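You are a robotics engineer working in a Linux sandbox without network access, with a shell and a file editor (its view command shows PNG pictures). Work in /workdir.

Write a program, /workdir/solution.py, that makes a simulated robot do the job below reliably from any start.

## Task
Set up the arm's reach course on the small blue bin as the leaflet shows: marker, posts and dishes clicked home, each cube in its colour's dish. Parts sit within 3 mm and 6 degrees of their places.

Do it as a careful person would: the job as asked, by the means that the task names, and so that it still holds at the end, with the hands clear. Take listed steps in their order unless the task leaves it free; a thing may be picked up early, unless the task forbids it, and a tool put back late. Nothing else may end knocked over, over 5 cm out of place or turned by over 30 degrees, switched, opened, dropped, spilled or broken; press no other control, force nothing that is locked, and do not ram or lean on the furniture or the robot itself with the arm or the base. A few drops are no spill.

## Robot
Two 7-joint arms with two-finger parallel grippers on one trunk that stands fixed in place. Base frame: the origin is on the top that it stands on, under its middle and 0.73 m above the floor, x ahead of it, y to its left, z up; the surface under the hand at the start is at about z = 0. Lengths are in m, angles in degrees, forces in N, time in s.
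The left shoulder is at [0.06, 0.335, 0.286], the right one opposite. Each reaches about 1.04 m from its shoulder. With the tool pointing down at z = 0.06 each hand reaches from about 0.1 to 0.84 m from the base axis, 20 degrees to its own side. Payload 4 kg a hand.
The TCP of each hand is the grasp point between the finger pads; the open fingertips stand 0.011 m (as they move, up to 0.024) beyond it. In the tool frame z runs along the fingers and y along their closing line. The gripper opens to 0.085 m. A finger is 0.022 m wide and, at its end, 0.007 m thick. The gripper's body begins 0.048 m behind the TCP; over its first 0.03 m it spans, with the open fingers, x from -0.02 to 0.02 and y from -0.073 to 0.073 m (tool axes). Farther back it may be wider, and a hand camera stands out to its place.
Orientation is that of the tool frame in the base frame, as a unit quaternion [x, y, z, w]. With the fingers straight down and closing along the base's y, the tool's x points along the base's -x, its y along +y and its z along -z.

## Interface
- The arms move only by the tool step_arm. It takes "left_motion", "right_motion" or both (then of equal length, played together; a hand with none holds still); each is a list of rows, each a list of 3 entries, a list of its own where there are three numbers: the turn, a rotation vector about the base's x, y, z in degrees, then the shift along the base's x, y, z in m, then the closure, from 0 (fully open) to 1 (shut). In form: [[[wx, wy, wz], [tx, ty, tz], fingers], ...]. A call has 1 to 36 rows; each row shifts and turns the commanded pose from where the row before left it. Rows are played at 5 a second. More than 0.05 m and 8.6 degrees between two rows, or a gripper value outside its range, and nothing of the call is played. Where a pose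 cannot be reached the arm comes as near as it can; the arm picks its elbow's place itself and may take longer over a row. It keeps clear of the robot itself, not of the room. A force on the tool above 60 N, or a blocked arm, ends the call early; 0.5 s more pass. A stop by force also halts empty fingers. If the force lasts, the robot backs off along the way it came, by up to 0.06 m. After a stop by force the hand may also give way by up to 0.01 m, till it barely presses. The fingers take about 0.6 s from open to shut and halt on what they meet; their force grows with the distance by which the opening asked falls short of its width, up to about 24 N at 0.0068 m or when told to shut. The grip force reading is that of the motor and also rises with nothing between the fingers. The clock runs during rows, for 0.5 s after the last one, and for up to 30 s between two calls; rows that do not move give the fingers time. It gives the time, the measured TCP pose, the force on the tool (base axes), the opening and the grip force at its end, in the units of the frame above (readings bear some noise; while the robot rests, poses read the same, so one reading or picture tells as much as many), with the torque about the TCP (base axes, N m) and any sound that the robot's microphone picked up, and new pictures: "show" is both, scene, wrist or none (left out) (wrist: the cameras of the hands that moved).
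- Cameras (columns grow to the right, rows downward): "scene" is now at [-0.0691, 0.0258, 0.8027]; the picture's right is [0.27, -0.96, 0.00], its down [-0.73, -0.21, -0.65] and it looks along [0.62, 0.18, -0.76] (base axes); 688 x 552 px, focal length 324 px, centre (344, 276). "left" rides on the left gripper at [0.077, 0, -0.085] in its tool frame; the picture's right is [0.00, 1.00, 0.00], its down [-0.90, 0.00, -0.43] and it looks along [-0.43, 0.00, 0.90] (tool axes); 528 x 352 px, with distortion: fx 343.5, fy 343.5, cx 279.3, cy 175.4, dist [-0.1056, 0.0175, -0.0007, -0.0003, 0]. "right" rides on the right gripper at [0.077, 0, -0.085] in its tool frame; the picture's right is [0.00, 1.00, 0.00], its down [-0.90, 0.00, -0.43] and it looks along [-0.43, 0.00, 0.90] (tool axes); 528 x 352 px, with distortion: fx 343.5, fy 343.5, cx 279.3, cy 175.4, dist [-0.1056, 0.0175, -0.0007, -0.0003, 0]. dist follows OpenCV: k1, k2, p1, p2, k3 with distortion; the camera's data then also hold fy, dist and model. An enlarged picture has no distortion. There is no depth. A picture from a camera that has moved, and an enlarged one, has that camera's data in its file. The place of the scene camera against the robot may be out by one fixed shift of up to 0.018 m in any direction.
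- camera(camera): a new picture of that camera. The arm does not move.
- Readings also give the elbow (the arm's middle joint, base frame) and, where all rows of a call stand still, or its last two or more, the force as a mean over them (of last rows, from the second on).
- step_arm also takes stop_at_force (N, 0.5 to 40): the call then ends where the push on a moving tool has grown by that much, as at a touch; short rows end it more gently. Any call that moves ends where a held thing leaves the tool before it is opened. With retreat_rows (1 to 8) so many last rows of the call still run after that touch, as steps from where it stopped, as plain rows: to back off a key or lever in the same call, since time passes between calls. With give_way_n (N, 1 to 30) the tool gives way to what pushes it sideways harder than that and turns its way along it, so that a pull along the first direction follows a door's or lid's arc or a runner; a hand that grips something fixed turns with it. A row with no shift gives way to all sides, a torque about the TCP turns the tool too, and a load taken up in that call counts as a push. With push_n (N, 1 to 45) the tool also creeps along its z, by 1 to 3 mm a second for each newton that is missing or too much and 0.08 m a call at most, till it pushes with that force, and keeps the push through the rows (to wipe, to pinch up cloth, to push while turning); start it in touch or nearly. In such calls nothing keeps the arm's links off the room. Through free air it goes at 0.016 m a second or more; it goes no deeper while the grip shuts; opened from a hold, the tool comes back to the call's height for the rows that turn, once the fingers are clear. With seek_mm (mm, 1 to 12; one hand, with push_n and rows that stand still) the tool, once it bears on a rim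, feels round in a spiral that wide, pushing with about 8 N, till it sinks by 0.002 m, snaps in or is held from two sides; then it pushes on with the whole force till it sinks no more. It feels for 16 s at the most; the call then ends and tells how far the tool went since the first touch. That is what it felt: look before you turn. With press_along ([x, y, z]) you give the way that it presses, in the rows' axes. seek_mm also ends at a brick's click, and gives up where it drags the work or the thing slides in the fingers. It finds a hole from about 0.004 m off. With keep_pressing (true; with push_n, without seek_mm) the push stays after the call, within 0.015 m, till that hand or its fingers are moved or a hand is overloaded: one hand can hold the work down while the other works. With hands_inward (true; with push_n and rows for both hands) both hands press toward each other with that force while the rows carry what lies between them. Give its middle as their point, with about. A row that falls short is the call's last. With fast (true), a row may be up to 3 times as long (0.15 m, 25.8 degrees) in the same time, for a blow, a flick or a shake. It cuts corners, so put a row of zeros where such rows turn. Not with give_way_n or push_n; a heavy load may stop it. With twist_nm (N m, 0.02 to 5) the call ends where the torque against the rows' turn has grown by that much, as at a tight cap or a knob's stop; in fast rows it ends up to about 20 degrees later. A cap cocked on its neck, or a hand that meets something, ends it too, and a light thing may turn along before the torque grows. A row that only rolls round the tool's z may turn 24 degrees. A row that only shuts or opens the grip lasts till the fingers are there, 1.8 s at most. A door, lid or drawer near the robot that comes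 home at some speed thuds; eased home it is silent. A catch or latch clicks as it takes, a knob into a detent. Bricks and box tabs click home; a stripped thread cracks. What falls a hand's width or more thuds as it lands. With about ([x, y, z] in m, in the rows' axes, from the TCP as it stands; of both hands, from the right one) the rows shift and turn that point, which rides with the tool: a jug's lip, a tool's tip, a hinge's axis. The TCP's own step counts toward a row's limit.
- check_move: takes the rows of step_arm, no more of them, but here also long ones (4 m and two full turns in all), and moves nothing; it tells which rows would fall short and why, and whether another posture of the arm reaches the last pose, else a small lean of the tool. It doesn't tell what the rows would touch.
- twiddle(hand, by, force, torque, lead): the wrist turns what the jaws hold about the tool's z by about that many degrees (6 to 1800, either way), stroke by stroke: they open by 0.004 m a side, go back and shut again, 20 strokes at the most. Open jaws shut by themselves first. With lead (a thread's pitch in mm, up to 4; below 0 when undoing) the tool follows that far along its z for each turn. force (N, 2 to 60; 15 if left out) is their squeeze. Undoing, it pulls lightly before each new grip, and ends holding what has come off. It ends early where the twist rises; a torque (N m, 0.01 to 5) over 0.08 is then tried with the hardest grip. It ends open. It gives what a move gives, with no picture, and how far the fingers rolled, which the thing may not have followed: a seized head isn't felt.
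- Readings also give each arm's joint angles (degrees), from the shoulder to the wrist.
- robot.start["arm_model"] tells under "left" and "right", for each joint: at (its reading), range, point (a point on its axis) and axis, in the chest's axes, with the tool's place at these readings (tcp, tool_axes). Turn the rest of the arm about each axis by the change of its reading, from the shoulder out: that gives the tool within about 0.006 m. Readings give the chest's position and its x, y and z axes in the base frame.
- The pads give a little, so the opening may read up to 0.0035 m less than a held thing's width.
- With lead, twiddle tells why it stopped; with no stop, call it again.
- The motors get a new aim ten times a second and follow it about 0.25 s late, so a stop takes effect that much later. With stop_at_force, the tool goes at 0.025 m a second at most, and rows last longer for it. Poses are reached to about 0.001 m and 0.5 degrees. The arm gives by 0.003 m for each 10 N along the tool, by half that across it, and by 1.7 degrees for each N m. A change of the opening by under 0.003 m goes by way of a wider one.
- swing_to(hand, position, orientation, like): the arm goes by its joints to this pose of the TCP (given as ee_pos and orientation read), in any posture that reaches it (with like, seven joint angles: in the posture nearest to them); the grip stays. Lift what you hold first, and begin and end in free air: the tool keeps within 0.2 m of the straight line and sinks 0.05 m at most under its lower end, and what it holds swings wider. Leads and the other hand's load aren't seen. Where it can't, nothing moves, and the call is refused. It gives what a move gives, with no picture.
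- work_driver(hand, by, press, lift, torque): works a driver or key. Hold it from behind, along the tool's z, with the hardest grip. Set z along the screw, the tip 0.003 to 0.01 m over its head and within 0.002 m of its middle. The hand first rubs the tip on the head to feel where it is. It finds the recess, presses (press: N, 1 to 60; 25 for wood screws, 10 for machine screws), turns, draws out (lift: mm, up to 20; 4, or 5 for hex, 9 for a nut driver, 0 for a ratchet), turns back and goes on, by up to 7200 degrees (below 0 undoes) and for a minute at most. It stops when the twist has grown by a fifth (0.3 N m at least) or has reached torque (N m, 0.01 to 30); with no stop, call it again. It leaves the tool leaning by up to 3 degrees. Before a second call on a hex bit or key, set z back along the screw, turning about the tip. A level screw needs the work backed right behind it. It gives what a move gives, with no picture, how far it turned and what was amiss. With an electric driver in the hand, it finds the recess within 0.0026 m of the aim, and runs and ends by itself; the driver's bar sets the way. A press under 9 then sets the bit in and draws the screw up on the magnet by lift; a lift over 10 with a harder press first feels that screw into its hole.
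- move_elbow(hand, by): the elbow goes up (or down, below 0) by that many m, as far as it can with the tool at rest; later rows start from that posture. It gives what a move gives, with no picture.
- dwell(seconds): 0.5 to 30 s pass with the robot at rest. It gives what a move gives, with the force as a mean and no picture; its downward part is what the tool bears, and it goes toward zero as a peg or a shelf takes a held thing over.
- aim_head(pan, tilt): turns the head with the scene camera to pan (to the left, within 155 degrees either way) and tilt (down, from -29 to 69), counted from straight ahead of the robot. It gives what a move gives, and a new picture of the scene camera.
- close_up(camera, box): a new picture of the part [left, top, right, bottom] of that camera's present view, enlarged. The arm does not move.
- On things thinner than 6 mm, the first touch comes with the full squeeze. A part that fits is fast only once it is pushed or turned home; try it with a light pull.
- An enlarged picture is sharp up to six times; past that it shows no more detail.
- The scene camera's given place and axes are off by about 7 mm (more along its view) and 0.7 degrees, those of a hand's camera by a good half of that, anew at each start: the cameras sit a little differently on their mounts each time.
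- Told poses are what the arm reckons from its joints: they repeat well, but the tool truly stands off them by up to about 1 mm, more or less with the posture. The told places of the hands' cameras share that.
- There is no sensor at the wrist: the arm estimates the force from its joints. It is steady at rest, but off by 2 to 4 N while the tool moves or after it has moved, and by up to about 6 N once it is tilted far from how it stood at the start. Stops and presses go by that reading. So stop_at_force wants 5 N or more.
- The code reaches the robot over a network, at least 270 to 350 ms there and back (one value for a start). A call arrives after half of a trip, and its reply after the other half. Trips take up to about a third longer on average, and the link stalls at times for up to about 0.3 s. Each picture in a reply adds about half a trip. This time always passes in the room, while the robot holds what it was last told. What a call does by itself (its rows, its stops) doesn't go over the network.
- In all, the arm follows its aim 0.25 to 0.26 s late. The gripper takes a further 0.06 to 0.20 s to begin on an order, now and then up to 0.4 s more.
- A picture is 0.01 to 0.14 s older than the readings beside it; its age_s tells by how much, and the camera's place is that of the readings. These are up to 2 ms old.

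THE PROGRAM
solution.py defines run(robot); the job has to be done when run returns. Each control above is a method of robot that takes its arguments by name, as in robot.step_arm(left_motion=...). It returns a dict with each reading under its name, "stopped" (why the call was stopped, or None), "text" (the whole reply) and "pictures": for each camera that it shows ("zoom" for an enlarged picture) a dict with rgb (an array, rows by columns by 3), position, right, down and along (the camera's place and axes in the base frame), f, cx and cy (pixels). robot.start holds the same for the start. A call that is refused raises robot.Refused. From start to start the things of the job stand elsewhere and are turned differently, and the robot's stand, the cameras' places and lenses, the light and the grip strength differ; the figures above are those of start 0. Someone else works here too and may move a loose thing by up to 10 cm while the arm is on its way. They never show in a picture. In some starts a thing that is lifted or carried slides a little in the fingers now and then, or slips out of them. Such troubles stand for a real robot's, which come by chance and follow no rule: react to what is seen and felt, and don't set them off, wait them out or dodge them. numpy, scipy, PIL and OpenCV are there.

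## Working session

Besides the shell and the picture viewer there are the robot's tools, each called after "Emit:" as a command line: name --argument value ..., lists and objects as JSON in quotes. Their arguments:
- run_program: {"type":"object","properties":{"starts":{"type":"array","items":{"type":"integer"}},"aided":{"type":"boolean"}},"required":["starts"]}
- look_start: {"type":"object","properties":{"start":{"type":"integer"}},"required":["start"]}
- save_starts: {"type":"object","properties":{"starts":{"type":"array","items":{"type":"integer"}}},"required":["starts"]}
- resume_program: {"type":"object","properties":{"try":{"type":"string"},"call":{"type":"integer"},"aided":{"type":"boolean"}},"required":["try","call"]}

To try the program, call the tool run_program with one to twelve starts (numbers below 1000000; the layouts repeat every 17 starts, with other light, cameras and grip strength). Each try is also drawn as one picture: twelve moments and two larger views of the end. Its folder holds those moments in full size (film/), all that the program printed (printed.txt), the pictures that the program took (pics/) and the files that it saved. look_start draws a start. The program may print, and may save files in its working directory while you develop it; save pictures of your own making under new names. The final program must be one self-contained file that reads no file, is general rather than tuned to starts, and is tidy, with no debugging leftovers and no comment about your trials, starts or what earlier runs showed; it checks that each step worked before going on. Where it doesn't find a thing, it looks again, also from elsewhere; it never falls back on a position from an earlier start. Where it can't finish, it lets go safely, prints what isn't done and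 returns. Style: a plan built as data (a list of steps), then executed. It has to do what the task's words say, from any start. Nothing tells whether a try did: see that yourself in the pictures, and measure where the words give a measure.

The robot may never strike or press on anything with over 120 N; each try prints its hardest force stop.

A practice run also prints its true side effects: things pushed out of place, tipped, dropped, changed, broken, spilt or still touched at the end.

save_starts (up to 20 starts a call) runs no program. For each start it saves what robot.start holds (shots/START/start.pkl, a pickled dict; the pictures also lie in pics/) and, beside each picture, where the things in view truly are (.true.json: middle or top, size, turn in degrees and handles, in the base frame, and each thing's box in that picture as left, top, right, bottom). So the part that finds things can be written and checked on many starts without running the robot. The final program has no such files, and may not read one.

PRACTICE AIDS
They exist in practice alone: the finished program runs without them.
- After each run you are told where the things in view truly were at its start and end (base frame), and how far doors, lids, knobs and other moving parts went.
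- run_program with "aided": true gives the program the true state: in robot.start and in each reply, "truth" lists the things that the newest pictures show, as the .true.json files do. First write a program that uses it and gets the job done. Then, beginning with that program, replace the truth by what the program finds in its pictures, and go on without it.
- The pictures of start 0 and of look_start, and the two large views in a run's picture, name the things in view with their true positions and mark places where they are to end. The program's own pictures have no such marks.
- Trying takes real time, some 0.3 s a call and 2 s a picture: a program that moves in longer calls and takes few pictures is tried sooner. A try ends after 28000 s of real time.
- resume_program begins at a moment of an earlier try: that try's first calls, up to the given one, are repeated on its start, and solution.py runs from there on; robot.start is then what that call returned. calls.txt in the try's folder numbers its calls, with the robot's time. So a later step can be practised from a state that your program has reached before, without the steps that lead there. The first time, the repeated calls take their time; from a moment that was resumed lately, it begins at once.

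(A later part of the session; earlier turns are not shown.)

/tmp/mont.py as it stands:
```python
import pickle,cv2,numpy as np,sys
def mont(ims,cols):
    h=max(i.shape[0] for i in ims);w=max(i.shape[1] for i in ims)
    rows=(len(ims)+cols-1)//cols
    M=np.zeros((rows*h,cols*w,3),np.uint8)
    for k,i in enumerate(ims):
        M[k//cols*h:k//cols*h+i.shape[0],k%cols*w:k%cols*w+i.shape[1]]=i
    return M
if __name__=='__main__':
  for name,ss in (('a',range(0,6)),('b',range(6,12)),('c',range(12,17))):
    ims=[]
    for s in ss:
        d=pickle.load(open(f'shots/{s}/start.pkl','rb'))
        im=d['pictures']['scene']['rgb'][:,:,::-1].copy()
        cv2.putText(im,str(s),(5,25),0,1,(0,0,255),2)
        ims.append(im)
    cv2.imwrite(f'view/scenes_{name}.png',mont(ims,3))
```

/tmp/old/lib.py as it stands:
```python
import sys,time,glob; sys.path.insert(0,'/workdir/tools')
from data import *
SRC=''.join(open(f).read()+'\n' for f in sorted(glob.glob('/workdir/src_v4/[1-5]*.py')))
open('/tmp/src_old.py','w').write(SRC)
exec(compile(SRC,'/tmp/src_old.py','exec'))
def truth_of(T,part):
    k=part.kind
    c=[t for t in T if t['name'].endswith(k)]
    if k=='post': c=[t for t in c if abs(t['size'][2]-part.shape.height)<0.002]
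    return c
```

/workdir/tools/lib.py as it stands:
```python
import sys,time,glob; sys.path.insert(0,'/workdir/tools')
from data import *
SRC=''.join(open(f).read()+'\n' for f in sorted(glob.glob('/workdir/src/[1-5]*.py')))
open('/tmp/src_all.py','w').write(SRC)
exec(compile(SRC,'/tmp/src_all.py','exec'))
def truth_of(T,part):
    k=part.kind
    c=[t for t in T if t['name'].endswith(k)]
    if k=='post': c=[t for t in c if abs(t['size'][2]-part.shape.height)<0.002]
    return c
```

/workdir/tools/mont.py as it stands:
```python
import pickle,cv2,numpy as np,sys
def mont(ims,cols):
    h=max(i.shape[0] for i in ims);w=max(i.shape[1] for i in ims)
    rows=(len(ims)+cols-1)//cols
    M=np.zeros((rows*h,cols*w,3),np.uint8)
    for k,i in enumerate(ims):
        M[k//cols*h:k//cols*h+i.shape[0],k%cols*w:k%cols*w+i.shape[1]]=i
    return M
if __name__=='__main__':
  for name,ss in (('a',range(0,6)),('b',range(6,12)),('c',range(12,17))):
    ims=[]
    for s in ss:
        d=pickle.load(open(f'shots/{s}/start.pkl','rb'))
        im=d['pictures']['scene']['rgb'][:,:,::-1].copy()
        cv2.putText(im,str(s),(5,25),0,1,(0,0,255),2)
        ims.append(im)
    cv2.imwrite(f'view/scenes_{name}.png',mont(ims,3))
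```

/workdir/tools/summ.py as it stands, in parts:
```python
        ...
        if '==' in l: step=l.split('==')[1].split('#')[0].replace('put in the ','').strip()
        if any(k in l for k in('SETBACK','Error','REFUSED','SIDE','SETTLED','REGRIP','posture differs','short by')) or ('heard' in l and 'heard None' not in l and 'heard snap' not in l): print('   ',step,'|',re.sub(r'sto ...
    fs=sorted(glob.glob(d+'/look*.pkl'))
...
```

Emit:
run_program --starts '[36,38,39,43]' --aided true

```text
start 36: the program ran to its end; ended at 2291 s after 901 calls; force stops 0; side effects: course cube yellow on the floor; picture: runs/015_start36/film.png
truly, at the start (base frame, m): target cube middle [0.891, 0.313, 0.016], turned -115.0 degrees; target cube middle [0.536, 0.556, 0.016], turned 5.0 degrees; target cube middle [0.855, 0.366, 0.016], turned -77.0 degrees; target cube middle [0.748, 0.446, 0.016], turned 92.0 degrees; start marker middle [0.41, 0.038, 0.015], turned -32.0 degrees; target post middle [0.484, -0.005, 0.025], turned -101.0 degrees; target dish middle [0.666, 0.388, 0.012], turned 14.0 degrees; target post middle [0.5, 0.083, 0.038], turned 40.0 degrees; target dish middle [0.837, 0.26, 0.012], turned 74.0 degrees; target post middle [0.388, 0.217, 0.045], turned 40.0 degrees; target dish middle [0.596, 0.51, 0.012], turned 11.0 degrees; target post middle [0.462, 0.128, 0.052], turned 40.0 degrees; target dish middle [0.773, 0.335, 0.012], turned -164.0 degrees; course leaflet middle [0.332, 0.585, 0.133], turned 37.0 degrees; peg plate middle [0.592, 0.228, 0.125], turned 45.0 degrees; small bin lid middle [0.59, 0.23, 0.119], turned 45.0 degrees
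truly, at the end (base frame, m): target cube middle [1.138, 0.394, -0.714], turned -72.0 degrees; target cube middle [0.621, 0.259, 0.209], turned -45.0 degrees; target cube middle [0.524, 0.228, 0.223], turned -135.0 degrees; target cube middle [0.524, 0.293, 0.237], turned 45.0 degrees; start marker middle [0.685, 0.195, 0.136], turned 76.0 degrees; target post middle [0.589, 0.163, 0.146], turned -71.0 degrees; target dish middle [0.589, 0.163, 0.173], turned 29.0 degrees; target post middle [0.62, 0.259, 0.153], turned 55.0 degrees; target dish middle [0.62, 0.259, 0.187], turned 93.0 degrees; target post middle [0.524, 0.228, 0.16], turned 40.0 degrees; target dish middle [0.524, 0.228, 0.201], turned -109.0 degrees; target post middle [0.523, 0.293, 0.167], turned 64.0 degrees; target dish middle [0.523, 0.293, 0.215], turned -30.0 degrees; course leaflet middle [0.332, 0.585, 0.133], turned 37.0 degrees
put in the start marker: the start marker slipped out of the fingers
put in the green dish: the green dish slipped out of the fingers
put in the orange dish: the orange dish slipped out of the fingers
put in the pink dish: the pink dish slipped out of the fingers
put in the pink dish: the pink dish was not found
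put in the pink dish: the pink dish was not found
put in the pink dish: the pink dish was not found
put in the pink dish: the pink dish was not found
put in the yellow cube: the yellow cube was not found
put in the yellow cube: the yellow cube was not found
put in the yellow cube: the yellow cube was not found
put in the yellow cube: the hand was stopped on its way
put in the yellow cube: the hand was stopped on its way
put in the yellow cube: the hand was stopped on its way
put in the yellow cube: the hand was stopped on its way
Not done: yellow cube

start 38: the program ran to its end; ended at 1600 s after 710 calls; force stops 0; side effects: none; picture: runs/015_start38/film.png
truly, at the start (base frame, m): target cube middle [0.9, 0.291, 0.016], turned 169.0 degrees; target cube middle [0.653, 0.573, 0.016], turned 71.0 degrees; target cube middle [0.673, 0.368, 0.016], turned -138.0 degrees; target cube middle [0.729, 0.492, 0.016], turned 21.0 degrees; start marker middle [0.558, 0.052, 0.015], turned 134.0 degrees; target post middle [0.418, -0.054, 0.025], turned -82.0 degrees; target dish middle [0.723, 0.406, 0.012], turned -46.0 degrees; target post middle [0.497, 0.01, 0.038], turned 44.0 degrees; target dish middle [0.826, 0.243, 0.012], turned -73.0 degrees; target post middle [0.377, 0.136, 0.045], turned 44.0 degrees; target dish middle [0.639, 0.477, 0.012], turned 116.0 degrees; target post middle [0.457, 0.052, 0.052], turned 44.0 degrees; target dish middle [0.793, 0.353, 0.012], turned 128.0 degrees; course leaflet middle [0.325, 0.542, 0.133], turned 60.0 degrees; peg plate middle [0.592, 0.228, 0.125], turned 45.0 degrees; small bin lid middle [0.59, 0.23, 0.119], turned 45.0 degrees
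truly, at the end (base frame, m): target cube middle [0.596, 0.164, 0.194], turned 136.0 degrees; target cube middle [0.625, 0.261, 0.209], turned 45.0 degrees; target cube middle [0.53, 0.227, 0.223], turned -134.0 degrees; target cube middle [0.529, 0.292, 0.236], turned 46.0 degrees; start marker middle [0.692, 0.196, 0.136], turned 118.0 degrees; target post middle [0.596, 0.164, 0.146], turned -68.0 degrees; target dish middle [0.596, 0.164, 0.173], turned -56.0 degrees; target post middle [0.626, 0.26, 0.153], turned 64.0 degrees; target dish middle [0.626, 0.261, 0.187], turned -117.0 degrees; target post middle [0.53, 0.228, 0.16], turned 29.0 degrees; target dish middle [0.531, 0.228, 0.201], turned 73.0 degrees; target post middle [0.529, 0.292, 0.167], turned 88.0 degrees; target dish middle [0.529, 0.292, 0.215], turned 60.0 degrees; course leaflet middle [0.325, 0.542, 0.133], turned 60.0 degrees
put in the start marker: the fingers missed the start marker
put in the start marker: the fingers missed the start marker
put in the start marker: the fingers missed the start marker
put in the start marker: the fingers missed the start marker
put in the start marker: the fingers missed the start marker
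put in the yellow post: the yellow post slipped out of the fingers
put in the green post: the green post slipped out of the fingers
put in the green post: the green post does not go into its seat
put in the green post: the green post slipped out of the fingers
put in the yellow dish: the yellow dish slipped out of the fingers
put in the orange dish: the orange dish slipped out of the fingers
put in the start marker: the start marker slipped out of the fingers
The course is set up.

start 39: the program ran to its end; ended at 992 s after 401 calls; force stops 0; side effects: none; picture: runs/015_start39/film.png
truly, at the start (base frame, m): target cube middle [0.845, 0.269, 0.016], turned -70.0 degrees; target cube middle [0.462, 0.452, 0.016], turned -86.0 degrees; target cube middle [0.651, 0.425, 0.016], turned 179.0 degrees; target cube middle [0.866, 0.335, 0.016], turned 77.0 degrees; start marker middle [0.518, 0.004, 0.015], turned 68.0 degrees; target post middle [0.599, -0.018, 0.025], turned -89.0 degrees; target dish middle [0.724, 0.381, 0.012], turned -13.0 degrees; target post middle [0.43, 0.132, 0.038], turned 39.0 degrees; target dish middle [0.755, 0.501, 0.012], turned 17.0 degrees; target post middle [0.321, 0.267, 0.045], turned 39.0 degrees; target dish middle [0.584, 0.483, 0.012], turned -107.0 degrees; target post middle [0.394, 0.177, 0.052], turned 39.0 degrees; target dish middle [0.76, 0.28, 0.012], turned 34.0 degrees; course leaflet middle [0.296, 0.49, 0.133], turned 46.0 degrees; peg plate middle [0.592, 0.228, 0.125], turned 45.0 degrees; small bin lid middle [0.59, 0.23, 0.119], turned 45.0 degrees
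truly, at the end (base frame, m): target cube middle [0.845, 0.269, 0.016], turned -70.0 degrees; target cube middle [0.462, 0.452, 0.016], turned -86.0 degrees; target cube middle [0.526, 0.231, 0.223], turned -135.0 degrees; target cube middle [0.526, 0.296, 0.237], turned 46.0 degrees; start marker middle [0.688, 0.196, 0.136], turned 53.0 degrees; target post middle [0.633, 0.06, 0.008], turned -91.0 degrees; target dish middle [0.724, 0.381, 0.012], turned -13.0 degrees; target post middle [0.496, 0.165, 0.008], turned 12.0 degrees; target dish middle [0.755, 0.501, 0.012], turned 17.0 degrees; target post middle [0.527, 0.23, 0.16], turned 129.0 degrees; target dish middle [0.527, 0.23, 0.201], turned -122.0 degrees; target post middle [0.526, 0.295, 0.167], turned 84.0 degrees; target dish middle [0.526, 0.294, 0.215], turned 20.0 degrees; course leaflet middle [0.305, 0.491, 0.133], turned 49.0 degrees
put in the yellow post: the yellow post slipped out of the fingers
put in the yellow post: the fingers missed the yellow post
put in the yellow post: the yellow post cannot be reached
put in the yellow post: the yellow post was not where it had been seen
put in the yellow post: the yellow post was not where it had been seen
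put in the green post: the green post slipped out of the fingers
put in the green post: the green post cannot be reached
put in the green post: the green post cannot be reached
put in the green post: the green post cannot be reached
put in the green post: the green post cannot be reached
put in the orange post: the orange post slipped out of the fingers
put in the yellow post: the yellow post cannot be reached
put in the yellow post: the yellow post cannot be reached
put in the green post: the green post cannot be reached
put in the green post: the green post cannot be reached
Not done: yellow post, green post, yellow dish, green dish, yellow cube, green cube

start 43: the program ran to its end; ended at 937 s after 389 calls; force stops 0; side effects: none; picture: runs/015_start43/film.png
truly, at the start (base frame, m): target cube middle [0.612, 0.618, 0.016], turned 42.0 degrees; target cube middle [0.555, 0.562, 0.016], turned 54.0 degrees; target cube middle [0.868, 0.376, 0.016], turned 16.0 degrees; target cube middle [0.496, 0.53, 0.016], turned 26.0 degrees; start marker middle [0.528, 0.055, 0.015], turned -120.0 degrees; target post middle [0.371, 0.072, 0.025], turned -110.0 degrees; target dish middle [0.75, 0.473, 0.012], turned 44.0 degrees; target post middle [0.432, 0.129, 0.038], turned 43.0 degrees; target dish middle [0.824, 0.308, 0.012], turned -107.0 degrees; target post middle [0.314, 0.257, 0.045], turned 43.0 degrees; target dish middle [0.655, 0.437, 0.012], turned -16.0 degrees; target post middle [0.393, 0.171, 0.052], turned 43.0 degrees; target dish middle [0.73, 0.365, 0.012], turned 149.0 degrees; course leaflet middle [0.232, 0.575, 0.133], turned 28.0 degrees; peg plate middle [0.557, 0.263, 0.125], turned 45.0 degrees; small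 bin lid middle [0.555, 0.265, 0.119], turned 45.0 degrees
truly, at the end (base frame, m): target cube middle [0.558, 0.201, 0.194], turned -45.0 degrees; target cube middle [0.587, 0.298, 0.209], turned 45.0 degrees; target cube middle [0.491, 0.265, 0.223], turned 46.0 degrees; target cube middle [0.496, 0.53, 0.016], turned 26.0 degrees; start marker middle [0.653, 0.234, 0.136], turned -94.0 degrees; target post middle [0.557, 0.201, 0.146], turned -140.0 degrees; target dish middle [0.557, 0.201, 0.173], turned 0.0 degrees; target post middle [0.587, 0.298, 0.153], turned 15.0 degrees; target dish middle [0.587, 0.298, 0.187], turned -128.0 degrees; target post middle [0.492, 0.265, 0.16], turned -51.0 degrees; target dish middle [0.492, 0.265, 0.201], turned -59.0 degrees; target post middle [0.479, 0.183, 0.008], turned 76.0 degrees; course leaflet middle [0.232, 0.575, 0.133], turned 28.0 degrees
put in the start marker: the start marker slipped out of the fingers
put in the orange post: the orange post slipped out of the fingers
put in the pink post: the pink post slipped out of the fingers
put in the pink post: the pink post cannot be reached
put in the pink post: the pink post cannot be reached
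put in the pink post: the pink post cannot be reached
put in the pink post: the pink post cannot be reached
put in the green dish: the green dish slipped out of the fingers
put in the pink post: the pink post cannot be reached
put in the pink post: the pink post cannot be reached
Not done: pink post, pink dish, pink cube
```

```bash
cd /workdir && sed -i "s/'SETBACK','Error'/'SETBACK','DROP','RECOVER','Error'/" tools/summ.py && OMP_NUM_THREADS=1 python3 tools/summ.py 015 | cut -c1-190
```

```text
## 015_start36 t 2286.9 looks 319 moves 33 side 16 probes 18 slidelooks 0 replan 9 lost 10 right
    start marker |  109.5 !! DROP start marker thud None
    start marker |  114.2 !! SETBACK the start marker slipped out of the fingers
    start marker |  120.2  move start marker left lean50 cost1.8 spare16 SIDE [ 0.3  -0.02  0.04] tilt 47->0 cpu12
    green dish |  395.6 !! DROP green dish thud None
    green dish |  400.4 !! SETBACK the green dish slipped out of the fingers
    orange dish |  462.0 !! DROP orange dish thud None
    orange dish |  466.7 !! SETBACK the orange dish slipped out of the fingers
    orange dish |  473.1  move orange dish left lean-166 cost5.6 spare12 SIDE [0.63 0.48 0.03] tilt 172->172 propped cpu28
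    orange dish |  509.6  move orange dish left lean130 cost7.4 spare16 SIDE [0.62 0.49 0.04] tilt 172->90 cpu29
    orange dish |  522.5  move orange dish left lean130 cost12.1 spare16 SIDE [0.61 0.49 0.03] tilt 179->90 propped cpu32
    orange dish |  574.8  move orange dish left lean70 cost2.4 spare16 SIDE [0.63 0.49 0.03] tilt 90->42 cpu34
    pink dish |  643.2 !! DROP pink dish thud, thud None
    pink dish |  648.0 !! SETBACK the pink dish slipped out of the fingers
    pink dish |  844.7 !! SETBACK the pink dish was not found
    pink dish |  974.4 !! SETBACK the pink dish was not found
    pink dish | 1110.8 !! SETBACK the pink dish was not found
    pink dish | 1242.2 !! SETBACK the pink dish was not found
    yellow cube | 1410.2 !! SETBACK the yellow cube was not found
    yellow cube | 1482.5  move yellow cube left lean34 cost4.5 spare12 SIDE [0.8  0.28 0.04] tilt 24->24 propped cpu165
    yellow cube | 1612.6  move yellow cube right lean-67 cost3.4 spare12 SIDE [ 0.45 -0.05  0.04] tilt 29->29 propped cpu198
    yellow cube | 1644.5  move yellow cube left lean0 cost3.3 spare16 SIDE [0.74 0.33 0.04] tilt 27->0 propped cpu205
    yellow cube | 1817.5 !! SETBACK the yellow cube was not found
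    yellow cube | 1968.2 !! SETBACK the yellow cube was not found
    yellow cube | 1985.3  move yellow cube left lean20 cost3.2 spare16 SIDE [0.63 0.48 0.04] tilt 20->0 propped cpu277
    yellow cube | 1999.8 !! SETBACK the hand was stopped on its way
    yellow cube | 2003.4  move yellow cube left lean-20 cost6.9 spare16 SIDE [0.63 0.48 0.04] tilt 20->0 propped cpu278
    yellow cube | 2016.1  move yellow cube left lean-30 cost4.5 spare16 SIDE [0.63 0.48 0.04] tilt 8->0 propped cpu279
    yellow cube | 2030.5  move yellow cube left lean-30 cost3.9 spare16 SIDE [0.63 0.48 0.04] tilt 3->0 propped cpu282
    yellow cube | 2039.9 !! SETBACK the hand was stopped on its way
    pink dish | 2128.0  move pink dish left lean-0 cost1.0 spare16 SIDE [0.63 0.48 0.03] tilt 42->0 cpu288
    yellow cube | 2203.4  move yellow cube left lean40 cost7.8 spare16 SIDE [0.84 0.35 0.04] tilt 2->0 propped cpu292
    yellow cube | 2214.3  move yellow cube left lean30 cost6.9 spare16 SIDE [0.84 0.35 0.04] tilt 10->0 propped cpu294
    yellow cube | 2223.6 !! SETBACK the hand was stopped on its way
    yellow cube | 2227.1  move yellow cube left lean-30 cost10.6 spare16 SIDE [0.63 0.52 0.04] tilt 7->0 propped cpu295
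    yellow cube | 2245.0 !! SETBACK the hand was stopped on its way
    end 319 sM:0.9/0 yP:1.0/1 gP:1.2/1 oP:1.0/1 pP:0.9/0 yD:1.0/1 gD:1.2/0 oD:1.0/0 pD:0.9/0 yC:96.3/0/0 gC:1.0/0/0 oC:1.1/0/0 pC:0.5/0/0
## 015_start38 t 1594.2 looks 181 moves 38 side 9 probes 78 slidelooks 0 replan 5 lost 14 right
    start marker |  117.1 !! SETBACK the fingers missed the start marker
    start marker |  138.3 !! SETBACK the fingers missed the start marker
    start marker |  177.0 !! SETBACK the fingers missed the start marker
    start marker |  199.5 !! SETBACK the fingers missed the start marker
    start marker |  233.8 !! SETBACK the fingers missed the start marker
    yellow post |  254.9 !! DROP yellow post thud None
    yellow post |  259.6 !! SETBACK the yellow post slipped out of the fingers
    yellow post |  266.1  move yellow post left lean-70 cost2.6 spare16 SIDE [ 0.4  -0.08  0.03] tilt 90->90 cpu27
    yellow post |  301.4  move yellow post left lean-50 cost4.8 spare16 SIDE [ 0.32 -0.04  0.04] tilt 90->0 cpu28
    green post |  390.3 !! DROP green post thud None
    green post |  395.1 !! SETBACK the green post slipped out of the fingers
    green post |  639.3 !! SETBACK the green post does not go into its seat
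    green post |  677.2 !! SETBACK the green post slipped out of the fingers
    green post |  683.9  move green post left lean-70 cost3.0 spare16 SIDE [0.51 0.49 0.03] tilt 90->90 cpu46
    green post |  726.9  move green post left lean-50 cost3.7 spare16 SIDE [0.26 0.21 0.04] tilt 90->0 cpu47
    yellow dish |  890.1 !! DROP yellow dish thud None
    yellow dish |  894.9 !! SETBACK the yellow dish slipped out of the fingers
    green dish |  970.8 !! DROP green dish None None
    orange dish | 1014.7 !! DROP orange dish thud None
    orange dish | 1019.4 !! SETBACK the orange dish slipped out of the fingers
    orange dish | 1085.0  move orange dish left lean-10 cost1.0 spare16 SIDE [0.59 0.48 0.03] tilt 22->0 propped cpu96
    start marker | 1346.8  move start marker right lean-40 cost8.1 spare16 SIDE [0.25 0.12 0.04] tilt 90->0 cpu106
    start marker | 1353.1    REFUSED swing_to it found no way there; nothing moved
    start marker | 1404.8  move start marker right lean-130 cost9.5 spare16 SIDE [ 0.36 -0.04  0.03] tilt 180->90 cpu109
    start marker | 1440.3  move start marker right lean50 cost2.5 spare16 SIDE [ 0.33 -0.01  0.04] tilt 90->0 cpu110
    start marker | 1516.4 !! SETBACK the start marker slipped out of the fingers
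    start marker | 1519.7  move start marker left lean40 cost2.4 spare16 SIDE [ 0.41 -0.08  0.04] tilt 47->0 cpu113
    end 181 sM:1.1/0 yP:0.9/0 gP:0.4/0 oP:0.4/1 pP:0.8/0 yD:0.9/0 gD:1.0/0 oD:1.4/0 pD:0.8/0 yC:1.0/0/1 gC:1.2/0/0 oC:1.4/0/1 pC:0.9/0/1
## 015_start39 t  978.4 looks 126 moves 26 side 16 probes 12 slidelooks 0 replan 13 lost 23 right
    yellow post |  126.2 !! DROP yellow post thud None
    yellow post |  130.8 !! SETBACK the yellow post slipped out of the fingers
    yellow post |  206.1  move yellow post left lean-140 cost9.2 spare16 SIDE [ 0.55 -0.03  0.04] tilt 146->146 propped cpu39
    yellow post |  240.4 !! SETBACK the fingers missed the yellow post
    yellow post |  309.0 !! SETBACK the yellow post cannot be reached
    yellow post |  341.8    swing posture differs [ 23.  -1.  -0.  93.   8.  71. -25.] [ 11.  -1. -12.  92.   7.  71. -24.]
    yellow post |  341.8  move yellow post left lean-50 cost6.0 spare16 SIDE [0.28 0.08 0.04] tilt 90->0 cpu70
    yellow post |  356.0  move yellow post left lean-90 cost9.0 spare16 SIDE [ 0.55 -0.03  0.03] tilt 90->90 cpu73
    yellow post |  376.0  move yellow post left lean-110 cost11.0 spare9 SIDE [ 0.45 -0.04  0.03] tilt 90->90 cpu75
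    yellow post |  382.8  move yellow post left lean50 cost4.9 spare16 SIDE [ 0.43 -0.06  0.04] tilt 90->0 cpu78
    yellow post |  400.3  move yellow post left lean50 cost4.8 spare16 SIDE [ 0.43 -0.06  0.04] tilt 90->0 cpu82
    yellow post |  413.7 !! SETBACK the yellow post was not where it had been seen
    yellow post |  417.3  move yellow post left lean60 cost4.7 spare16 SIDE [ 0.53 -0.04  0.04] tilt 90->0 cpu87
    yellow post |  421.6  move yellow post left lean-120 cost9.1 spare16 SIDE [ 0.44 -0.04  0.03] tilt 90->90 cpu89
    yellow post |  437.9  move yellow post left lean60 cost4.6 spare16 SIDE [ 0.53 -0.04  0.04] tilt 90->0 cpu94
    yellow post |  440.7  move yellow post left lean-120 cost9.1 spare16 SIDE [ 0.45 -0.04  0.03] tilt 90->90 cpu96
    yellow post |  456.0  move yellow post left lean60 cost4.6 spare16 SIDE [ 0.53 -0.04  0.04] tilt 90->0 cpu100
    yellow post |  458.8 !! SETBACK the yellow post was not where it had been seen
    green post |  483.6 !! DROP green post thud None
    green post |  488.2 !! SETBACK the green post slipped out of the fingers
    green post |  493.5 !! SETBACK the green post cannot be reached
    green post |  501.9 !! SETBACK the green post cannot be reached
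    green post |  507.9 !! SETBACK the green post cannot be reached
    green post |  513.9 !! SETBACK the green post cannot be reached
    orange post |  536.2 !! DROP orange post thud None
    orange post |  540.8 !! SETBACK the orange post slipped out of the fingers
    orange post |  546.3  move orange post left lean70 cost4.7 spare16 SIDE [0.25 0.12 0.05] tilt 90->0 cpu128
    orange post |  561.7  move orange post left lean-100 cost5.7 spare16 SIDE [0.32 0.08 0.03] tilt 90->90 cpu132
    orange post |  594.4  move orange post left lean60 cost4.3 spare16 SIDE [0.33 0.   0.05] tilt 90->0 cpu134
    pink dish |  775.9 !! DROP pink dish None None
    yellow post |  871.6 !! SETBACK the yellow post cannot be reached
    yellow post |  891.7  move yellow post right lean-80 cost9.1 spare16 SIDE [ 0.55 -0.04  0.03] tilt 144->144 propped cpu177
    yellow post |  942.4  move yellow post right lean50 cost8.3 spare9 SIDE [0.3  0.05 0.04] tilt 59->0 propped cpu181
    yellow post |  962.8 !! SETBACK the yellow post cannot be reached
    green post |  971.9 !! SETBACK the green post cannot be reached
    green post |  978.4 !! SETBACK the green post cannot be reached
    end 126 sM:0.8/0 yP:92.3/0 gP:101.2/0 oP:0.8/0 pP:0.1/0 yD:95.5/0 gD:101.9/0 oD:0.8/0 pD:1.1/0 yC:97.0/0/0 gC:102.6/0/0 oC:0.9/0/0 pC:1.1/0/1
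## 015_start43 t  925.4 looks 107 moves 24 side 10 probes 21 slidelooks 0 replan 7 lost 19 right
    start marker |  107.7 !! DROP start marker thud None
    start marker |  112.4 !! SETBACK the start marker slipped out of the fingers
    start marker |  118.8  move start marker right lean70 cost11.6 spare16 SIDE [ 0.34 -0.06  0.03] tilt 90->0 cpu12
    orange post |  351.4 !! DROP orange post thud None
    orange post |  356.1 !! SETBACK the orange post slipped out of the fingers
    orange post |  363.2  move orange post right lean70 cost2.9 spare16 SIDE [0.28 0.08 0.05] tilt 90->0 cpu21
    orange post |  371.4  move orange post right lean-70 cost3.5 spare16 SIDE [0.23 0.18 0.03] tilt 90->90 cpu22
    orange post |  378.4  move orange post right lean70 cost3.0 spare16 SIDE [0.28 0.08 0.05] tilt 90->0 cpu23
    orange post |  384.8  move orange post right lean-80 cost3.5 spare16 SIDE [0.22 0.18 0.03] tilt 90->90 cpu24
    orange post |  415.2  move orange post right lean70 cost3.2 spare16 SIDE [0.24 0.17 0.05] tilt 90->0 cpu25
    orange post |  427.9  move orange post right lean70 cost3.2 spare16 SIDE [0.24 0.17 0.05] tilt 90->0 cpu25
    pink post |  523.3 !! DROP pink post thud None
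    pink post |  528.1 !! SETBACK the pink post slipped out of the fingers
    pink post |  534.5 !! SETBACK the pink post cannot be reached
    pink post |  540.9 !! SETBACK the pink post cannot be reached
    pink post |  550.4 !! SETBACK the pink post cannot be reached
    pink post |  560.0 !! SETBACK the pink post cannot be reached
    green dish |  635.9 !! DROP green dish thud None
    green dish |  639.8 !! SETBACK the green dish slipped out of the fingers
    green dish |  642.8    #263 step_arm ['left hand out of reach, approached as far as the arm can: row 2 (row 2: joint 4 at its end (1 is at the shoulder); short by 0.013 m and 0.0 degr
    pink post |  841.8  move pink post left lean146 cost4.5 spare12 SIDE [0.26 0.12 0.06] tilt 158->158 propped cpu92
    pink post |  878.8  move pink post left lean-177 cost6.8 spare22 SIDE [0.26 0.07 0.05] tilt 131->131 propped cpu110
    pink post |  901.1  move pink post left lean133 cost9.0 spare70 SIDE [ 0.37 -0.04  0.04] tilt 108->108 propped cpu115
    pink post |  919.8 !! SETBACK the pink post cannot be reached
    pink post |  925.4 !! SETBACK the pink post cannot be reached
    end 107 sM:0.5/0 yP:1.7/0 gP:1.2/0 oP:2.3/0 pP:67.0/0 yD:1.7/0 gD:1.2/0 oD:2.3/0 pD:68.1/0 yC:1.9/0/0 gC:1.3/0/0 oC:2.4/0/1 pC:68.0/0/1
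```

```bash
cd /workdir && sed -n 1,75p runs/015_start38/log.txt | cut -c1-230; OMP_NUM_THREADS=1 python3 tools/lk.py /tmp/o.png 3 1 015_start38 $(grep -B1 "aim " runs/015_start38/log.txt | grep -o "look[0-9]*" | head -6 | sed 's/look//')
```

```text
   0.0 == find the bin #0 cpu0
   9.8 == find the leaflet's stand #5 cpu1
  15.7   look001 #7
  15.7 leaflet (array([0.406, 0.498]), np.float64(59.0))
  15.7 == find the parts #7 cpu1
  19.3   look002 #9
  32.7   look003 #12
  49.7   look004 #16
  64.6   look005 #20
  64.6 calibrated left [-0.3, -1.1, -1.2] [-0.46  0.13 -0.04] sag 1.0 plate [0.5902 0.2302 0.133 ] 45.08
  75.0   look006 #23
  80.6   look007 #25
  80.6 parts [('post holder', 0.98, [0.46, 0.05, 0.01, 0]), ('start marker', 0.91, [0.56, 0.05, 0.02, 0]), ('yellow post', 0.88, [0.42, -0.05, 0.03, 0]), ('green post', 0.87, [0.5, 0.01, 0.04, 0]), ('orange post', 0.83, [0.38, 0.1
  80.6 == put in the start marker #25 cpu7
  80.6  move start marker left lean30 cost2.1 spare16  cpu7
  90.1   look008 #29
  90.1    aim ok s0.91 at[0.558, 0.053, 0.015] err[-0.4, 0.9, 0.0] tilt0.0/0 moved [0.3, 0.2, 0.0]
  94.7   look009 #31
  94.7    LOST start marker score0.91
  94.7    aim REPLAN s0.00 at[0.558, 0.053, 0.015] err[58.6, -57.1, 0.0] tilt0.0/180 moved [0.0, 0.0, 0.0]
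 103.0   look010 #34
 103.0  move start marker left lean20 cost2.4 spare16  cpu11
 108.3   look011 #37
 108.3    aim ok s0.61 at[0.499, 0.11, 0.015] err[0.2, 0.4, 0.0] tilt0.0/180 moved [-1.2, 2.7, 0.0]
 113.0   look012 #39
 113.0    aim ok s0.61 at[0.499, 0.11, 0.015] err[-0.1, 0.5, 0.0] tilt0.0/180 moved [-0.3, 0.1, 0.0]
 117.1    closed 0.0099 39.8 [-1.1, -0.5, 2.3]
 117.1    LOST start marker score0.61
 117.1 !! SETBACK the fingers missed the start marker
 123.0   look013 #45
 123.0  move start marker left lean20 cost2.6 spare16  cpu13
 129.7   look014 #48
 129.7    aim ok s0.61 at[0.499, 0.111, 0.015] err[0.4, 0.6, 0.0] tilt0.0/180 moved [1.0, 0.5, 0.0]
 134.3   look015 #50
 134.3    aim ok s0.61 at[0.499, 0.111, 0.015] err[-0.1, 0.6, 0.0] tilt0.0/180 moved [-0.5, 0.0, 0.0]
 138.3    closed 0.0099 40.3 [-1.5, 0.7, 0.1]
 138.3    LOST start marker score0.61
 138.3 !! SETBACK the fingers missed the start marker
 144.8   look016 #56
 144.8  move start marker left lean-20 cost4.5 spare16  cpu15
 157.3   look017 #60
 157.3    aim ok s0.64 at[0.499, 0.109, 0.015] err[-0.6, -0.7, 0.0] tilt0.0/180 moved [0.8, -0.5, 0.0]
 161.8   look018 #62
 161.8    aim REPLAN s0.64 at[0.498, 0.102, 0.015] err[-1.5, -7.9, 0.0] tilt0.0/180 moved [-1.0, -7.2, 0.0]
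 164.8  move start marker left lean-10 cost4.1 spare16  cpu15
 168.1   look019 #66
 168.1    aim ok s0.64 at[0.499, 0.103, 0.015] err[-1.2, -7.2, 0.0] tilt0.0/180 moved [0.3, 0.7, 0.0]
 172.7   look020 #68
 172.7    aim ok s0.64 at[0.499, 0.102, 0.015] err[-1.1, -7.8, 0.0] tilt0.0/180 moved [0.1, -0.6, 0.0]
 177.0    closed 0.0099 38.9 [-1.0, -0.2, 2.3]
 177.0    LOST start marker score0.64
 177.0 !! SETBACK the fingers missed the start marker
 183.9   look021 #74
 183.9  move start marker left lean-20 cost4.4 spare16  cpu17
 190.7   look022 #77
 190.7    aim ok s0.61 at[0.496, 0.108, 0.015] tilt0.0 moved [-3.5, -1.6, 0.0]
 195.2   look023 #79
 195.2    aim ok s0.61 at[0.493, 0.105, 0.015] tilt0.0 moved [-2.8, -2.3, 0.0]
 199.5    closed 0.0099 40.4 [-0.2, 0.3, 1.8]
 199.5    LOST start marker score0.61
 199.5 !! SETBACK the fingers missed the start marker
 207.4   look024 #85
 207.4  move start marker left lean-20 cost8.1 spare16  cpu19
 214.3   look025 #88
 214.3    aim ok s0.63 at[0.502, 0.109, 0.015] tilt0.0 moved [0.4, -0.8, 0.0]
 218.9   look026 #90
 218.9    aim REPLAN s0.63 at[0.501, 0.102, 0.015] tilt0.0 moved [-0.9, -6.6, 0.0]
 221.4  move start marker left lean-10 cost8.3 spare16  cpu20
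 224.5   look027 #94
 224.5    aim ok s0.63 at[0.501, 0.103, 0.015] tilt0.0 moved [0.3, 0.6, 0.0]
 229.2   look028 #96
 229.2    aim ok s0.63 at[0.501, 0.103, 0.015] tilt0.0 moved [0.4, -0.1, 0.0]
 233.8    closed 0.0099 40.1 [-1.4, -0.3, -0.2]
 233.8    LOST start marker score0.63
 233.8 !! SETBACK the fingers missed the start marker
```

View /tmp/o.png

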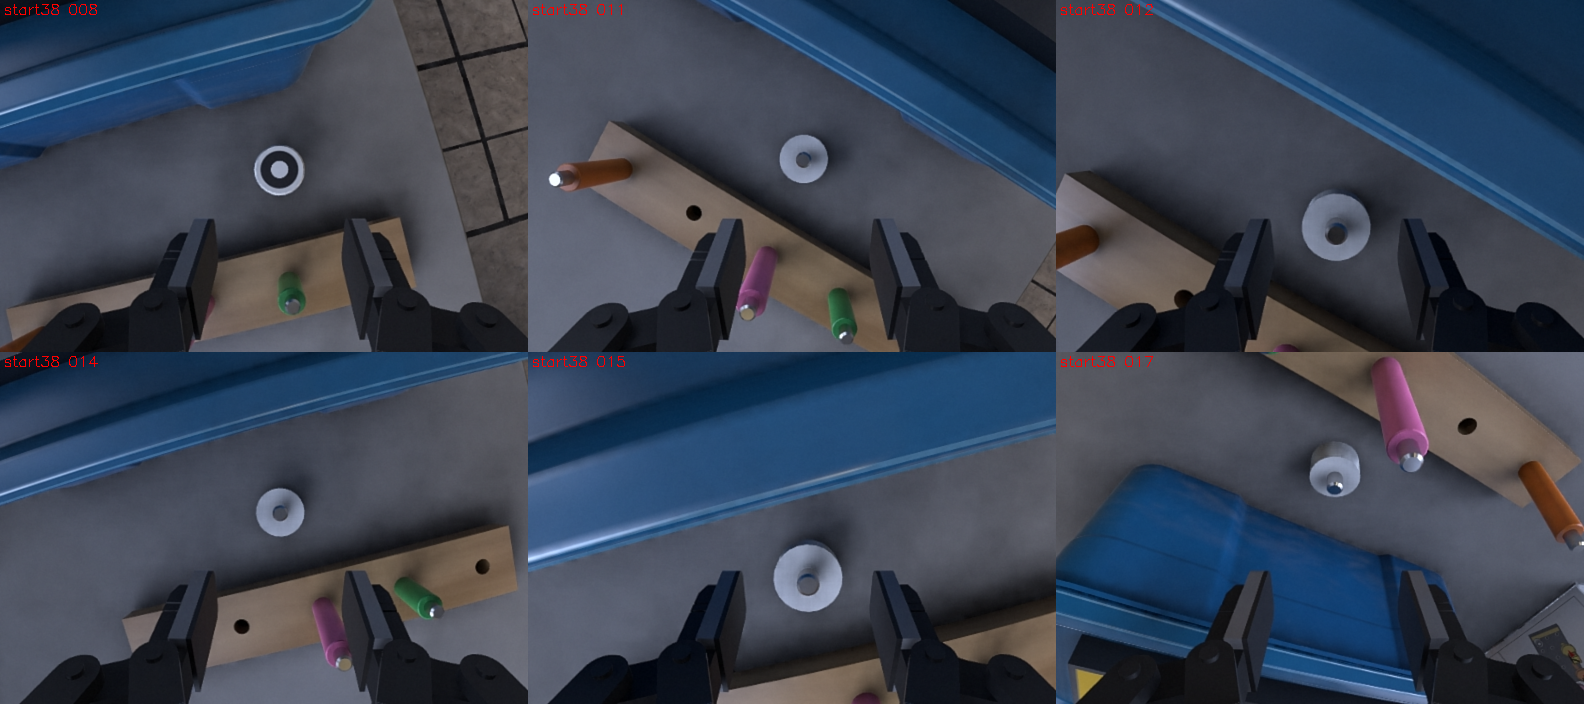

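```bash
cd /workdir && awk '$1>=386 && $1<=770' runs/015_start38/log.txt | grep -v "plate \|  look" | cut -c1-200 | head -80
```

```text
 387.5    closed 0.0147 39.5 [-0.3, 0.7, 1.0]
 387.5    noted [0.68, 0.69] [0.2, -0.1, -0.0] 
 390.3 !! DROP green post thud None
 395.1    LOST green post score0.95
 395.1 !! SETBACK the green post slipped out of the fingers
 402.6  move green post left lean0 cost2.6 spare16  cpu34
 409.3    aim ok s0.95 at[0.464, 0.037, 0.038] tilt0.0 moved [-1.7, 3.0, 0.0]
 413.8    aim ok s0.95 at[0.464, 0.038, 0.038] tilt0.0 moved [-0.1, 0.4, 0.0]
 417.9    closed 0.0147 39.4 [0.0, -1.3, 1.4]
 417.9    noted [0.71, 0.71] [1.9, -0.1, -0.0] 
 435.1    pushed 17 - before [0.4, -0.1] vs landing [1.0, -0.1, 2.1] 
 437.5    pushed 17 - before [1.0, -0.1] vs landing [1.2, -0.2, 2.1] 
 440.4    pushed 27 - before [0.9, -0.2] vs landing [1.5, -0.4, 2.1] 
 440.4    ANEW [] [0.0, 0.0, 0.0] [0.0, -0.3, 0.0] 
 445.9    #199 step_arm {'stop_at_force': 11} stopped in row 11 (left hand): the force on the tool changed by as much as was asked; the  heard None [] F [-2.0, 0.4, 1.3] w 0.0147
 445.9    pushed 11 - before [-0.9, 0.3] vs landing [1.1, 0.1, 2.1] 
 448.3    pushed 17 - before [-0.3, 0.5] vs landing [1.5, 0.1, 2.1] 
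 451.2    pushed 27 - before [-0.2, 0.5] vs landing [2.4, 0.0, 2.1] 
 451.2    ANEW [] [0.0, 0.0, 0.0] [0.2, 0.0, 0.0] 
 456.8    #204 step_arm {'stop_at_force': 11} stopped in row 11 (left hand): the force on the tool changed by as much as was asked; the  heard None [] F [-1.0, 1.8, 1.3] w 0.0147
 456.8    pushed 11 - before [-0.3, -0.7] vs landing [-1.9, -0.2, 2.0] 
 459.2    pushed 17 - before [-0.3, -0.7] vs landing [-1.5, -0.1, 2.0] 
 462.2    pushed 27 - before [-0.2, -0.4] vs landing [-1.7, -0.7, 2.0] 
 462.2    ANEW [] [0.0, 0.0, 0.0] [0.1, -0.2, 0.0] 
 467.8    #209 step_arm {'stop_at_force': 11} stopped in row 11 (left hand): the force on the tool changed by as much as was asked; the  heard None [] F [-2.2, 1.1, 0.2] w 0.0147
 467.8    pushed 11 - before [-0.2, 0.8] vs landing [-0.5, -0.9, 2.1] 
 470.2    pushed 17 - before [-0.8, 0.7] vs landing [0.3, -1.3, 2.0] 
 473.3    pushed 27 - before [-0.2, 0.3] vs landing [0.7, -1.5, 1.9] 
 473.3    ANEW [] [0.0, 0.0, 0.0] [0.4, 0.5, 0.0] 
 479.1    #214 step_arm {'stop_at_force': 11} stopped in row 13 (left hand): the force on the tool changed by as much as was asked; the  heard None [] F [-1.2, -0.1, 0.8] w 0.0147
 479.1    pushed 11 - before [-0.5, 0.5] vs landing [-0.0, 1.5, 2.1] 
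 481.3    pushed 17 - before [-0.9, 0.3] vs landing [0.5, 1.3, 2.1] 
 484.2    pushed 27 - before [-0.7, 0.3] vs landing [1.4, 1.4, 2.1] 
 484.2    ANEW [] [0.0, 0.0, 0.0] [-0.1, -0.2, 0.0] 
 489.8    #219 step_arm {'stop_at_force': 11} stopped in row 12 (left hand): the force on the tool changed by as much as was asked; the  heard None [] F [1.2, 1.7, 1.3] w 0.0147
 489.8    pushed 11 - before [-0.2, 0.1] vs landing [-2.0, -1.0, 2.0] 
 492.2    pushed 17 - before [-0.8, 0.0] vs landing [-1.5, -0.9, 2.0] 
 495.1    pushed 27 - before [-0.5, 0.0] vs landing [-1.0, -1.3, 1.9] 
 495.1    ANEW [] [0.0, 0.0, 0.0] [0.2, 0.0, 0.0] 
 500.7    #224 step_arm {'stop_at_force': 11} stopped in row 12 (left hand): the force on the tool changed by as much as was asked; the  heard None [] F [-0.3, 0.1, 0.4] w 0.0147
 500.7    pushed 11 - before [-0.6, -0.0] vs landing [-1.2, 1.5, 1.9] 
 503.1    pushed 17 - before [-0.7, 0.1] vs landing [-0.8, 1.4, 1.8] 
 506.1    pushed 27 - before [-0.5, -0.0] vs landing [-0.4, 1.2, 1.8] 
 506.1    ANEW [] [0.0, 0.0, 0.0] [0.1, -0.2, 0.0] 
 511.8    #229 step_arm {'stop_at_force': 11} stopped in row 12 (left hand): the force on the tool changed by as much as was asked; the  heard None [] F [-1.6, -0.1, -0.2] w 0.0147
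 511.8    pushed 11 - before [-0.7, 0.8] vs landing [1.7, -2.2, 2.1] 
 514.3    pushed 17 - before [0.0, -0.6] vs landing [2.3, -2.6, 2.0] 
 517.4    pushed 27 - before [0.3, -0.4] vs landing [2.4, -1.9, 2.0] 
 517.4    ANEW [] [0.0, 0.0, 0.0] [0.1, 0.1, 0.0] 
 523.0    #234 step_arm {'stop_at_force': 11} stopped in row 11 (left hand): the force on the tool changed by as much as was asked; the  heard None [] F [-0.7, 0.4, 0.2] w 0.0147
 523.0    pushed 11 - before [-0.7, 0.3] vs landing [1.7, 0.3, 2.2] 
 525.3    pushed 17 - before [-0.9, -0.2] vs landing [1.9, 0.2, 2.2] 
 528.1    pushed 27 - before [-0.8, -0.3] vs landing [2.8, 0.5, 2.0] 
 528.1    ANEW [] [0.0, 0.0, 0.0] [0.5, 0.1, 0.0] 
 533.6    #239 step_arm {'stop_at_force': 11} stopped in row 11 (left hand): the force on the tool changed by as much as was asked; the  heard None [] F [0.3, 1.2, 1.9] w 0.0147
 533.6    pushed 11 - before [-0.7, 0.4] vs landing [-3.8, -0.9, 2.1] 
 536.0    pushed 17 - before [-1.1, -0.3] vs landing [-3.3, -1.4, 2.0] 
 539.0    pushed 27 - before [-1.0, -0.3] vs landing [-3.3, -0.9, 2.0] 
 539.0    ANEW [] [0.0, 0.0, 0.0] [-0.2, -0.1, 0.0] 
 544.7    #244 step_arm {'stop_at_force': 11} stopped in row 12 (left hand): the force on the tool changed by as much as was asked; the  heard None [] F [-1.3, 0.9, 1.7] w 0.0147
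 544.7    pushed 11 - before [-0.2, 0.1] vs landing [-2.3, 2.6, 2.1] 
 547.2    pushed 17 - before [-0.3, 0.5] vs landing [-1.6, 2.1, 2.0] 
 550.2    pushed 27 - before [0.1, 0.5] vs landing [-0.8, 2.4, 1.8] 
 550.2    ANEW [] [0.0, 0.0, 0.0] [0.3, 0.3, 0.0] 
 555.9    #249 step_arm {'stop_at_force': 11} stopped in row 12 (left hand): the force on the tool changed by as much as was asked; the  heard None [] F [-0.8, 0.1, 0.1] w 0.0147
 555.9    pushed 11 - before [-1.1, -0.1] vs landing [-1.0, -2.5, 1.9] 
 558.1    pushed 17 - before [-0.3, 0.0] vs landing [-0.5, -2.7, 1.9] 
 561.1    pushed 27 - before [0.0, -0.1] vs landing [-0.7, -2.8, 1.9] 
 561.1    ANEW [] [0.0, 0.0, 0.0] [0.5, -0.3, 0.0] 
 566.8    #254 step_arm {'stop_at_force': 11} stopped in row 12 (left hand): the force on the tool changed by as much as was asked; the  heard None [] F [-0.3, -0.4, 0.5] w 0.0147
 566.8    pushed 11 - before [-0.4, 0.0] vs landing [0.6, 2.7, 2.1] 
 569.2    pushed 17 - before [-0.0, 0.2] vs landing [1.0, 2.7, 2.1] 
 572.2    pushed 27 - before [0.4, 0.2] vs landing [1.6, 2.4, 2.1] 
 572.2    ANEW [] [0.0, 0.0, 0.0] [0.0, -0.2, 0.0] 
 577.9    #259 step_arm {'stop_at_force': 11} stopped in row 12 (left hand): the force on the tool changed by as much as was asked; the  heard None [] F [-1.6, -0.1, 2.1] w 0.0147
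 577.9    pushed 11 - before [-1.0, 0.5] vs landing [2.9, -0.4, 1.8] 
 580.4    pushed 17 - before [0.2, 0.3] vs landing [4.4, -0.7, 2.0] 
 583.5    pushed 27 - before [1.2, 0.1] vs landing [3.0, -0.8, 1.8] 
 583.5    ANEW [] [0.0, 0.0, 0.0] [-0.1, -0.1, 0.0] 
 589.2    #264 step_arm {'stop_at_force': 11} stopped in row 12 (left hand): the force on the tool changed by as much as was asked; the  heard None [] F [0.1, 0.5, 0.4] w 0.0147
```

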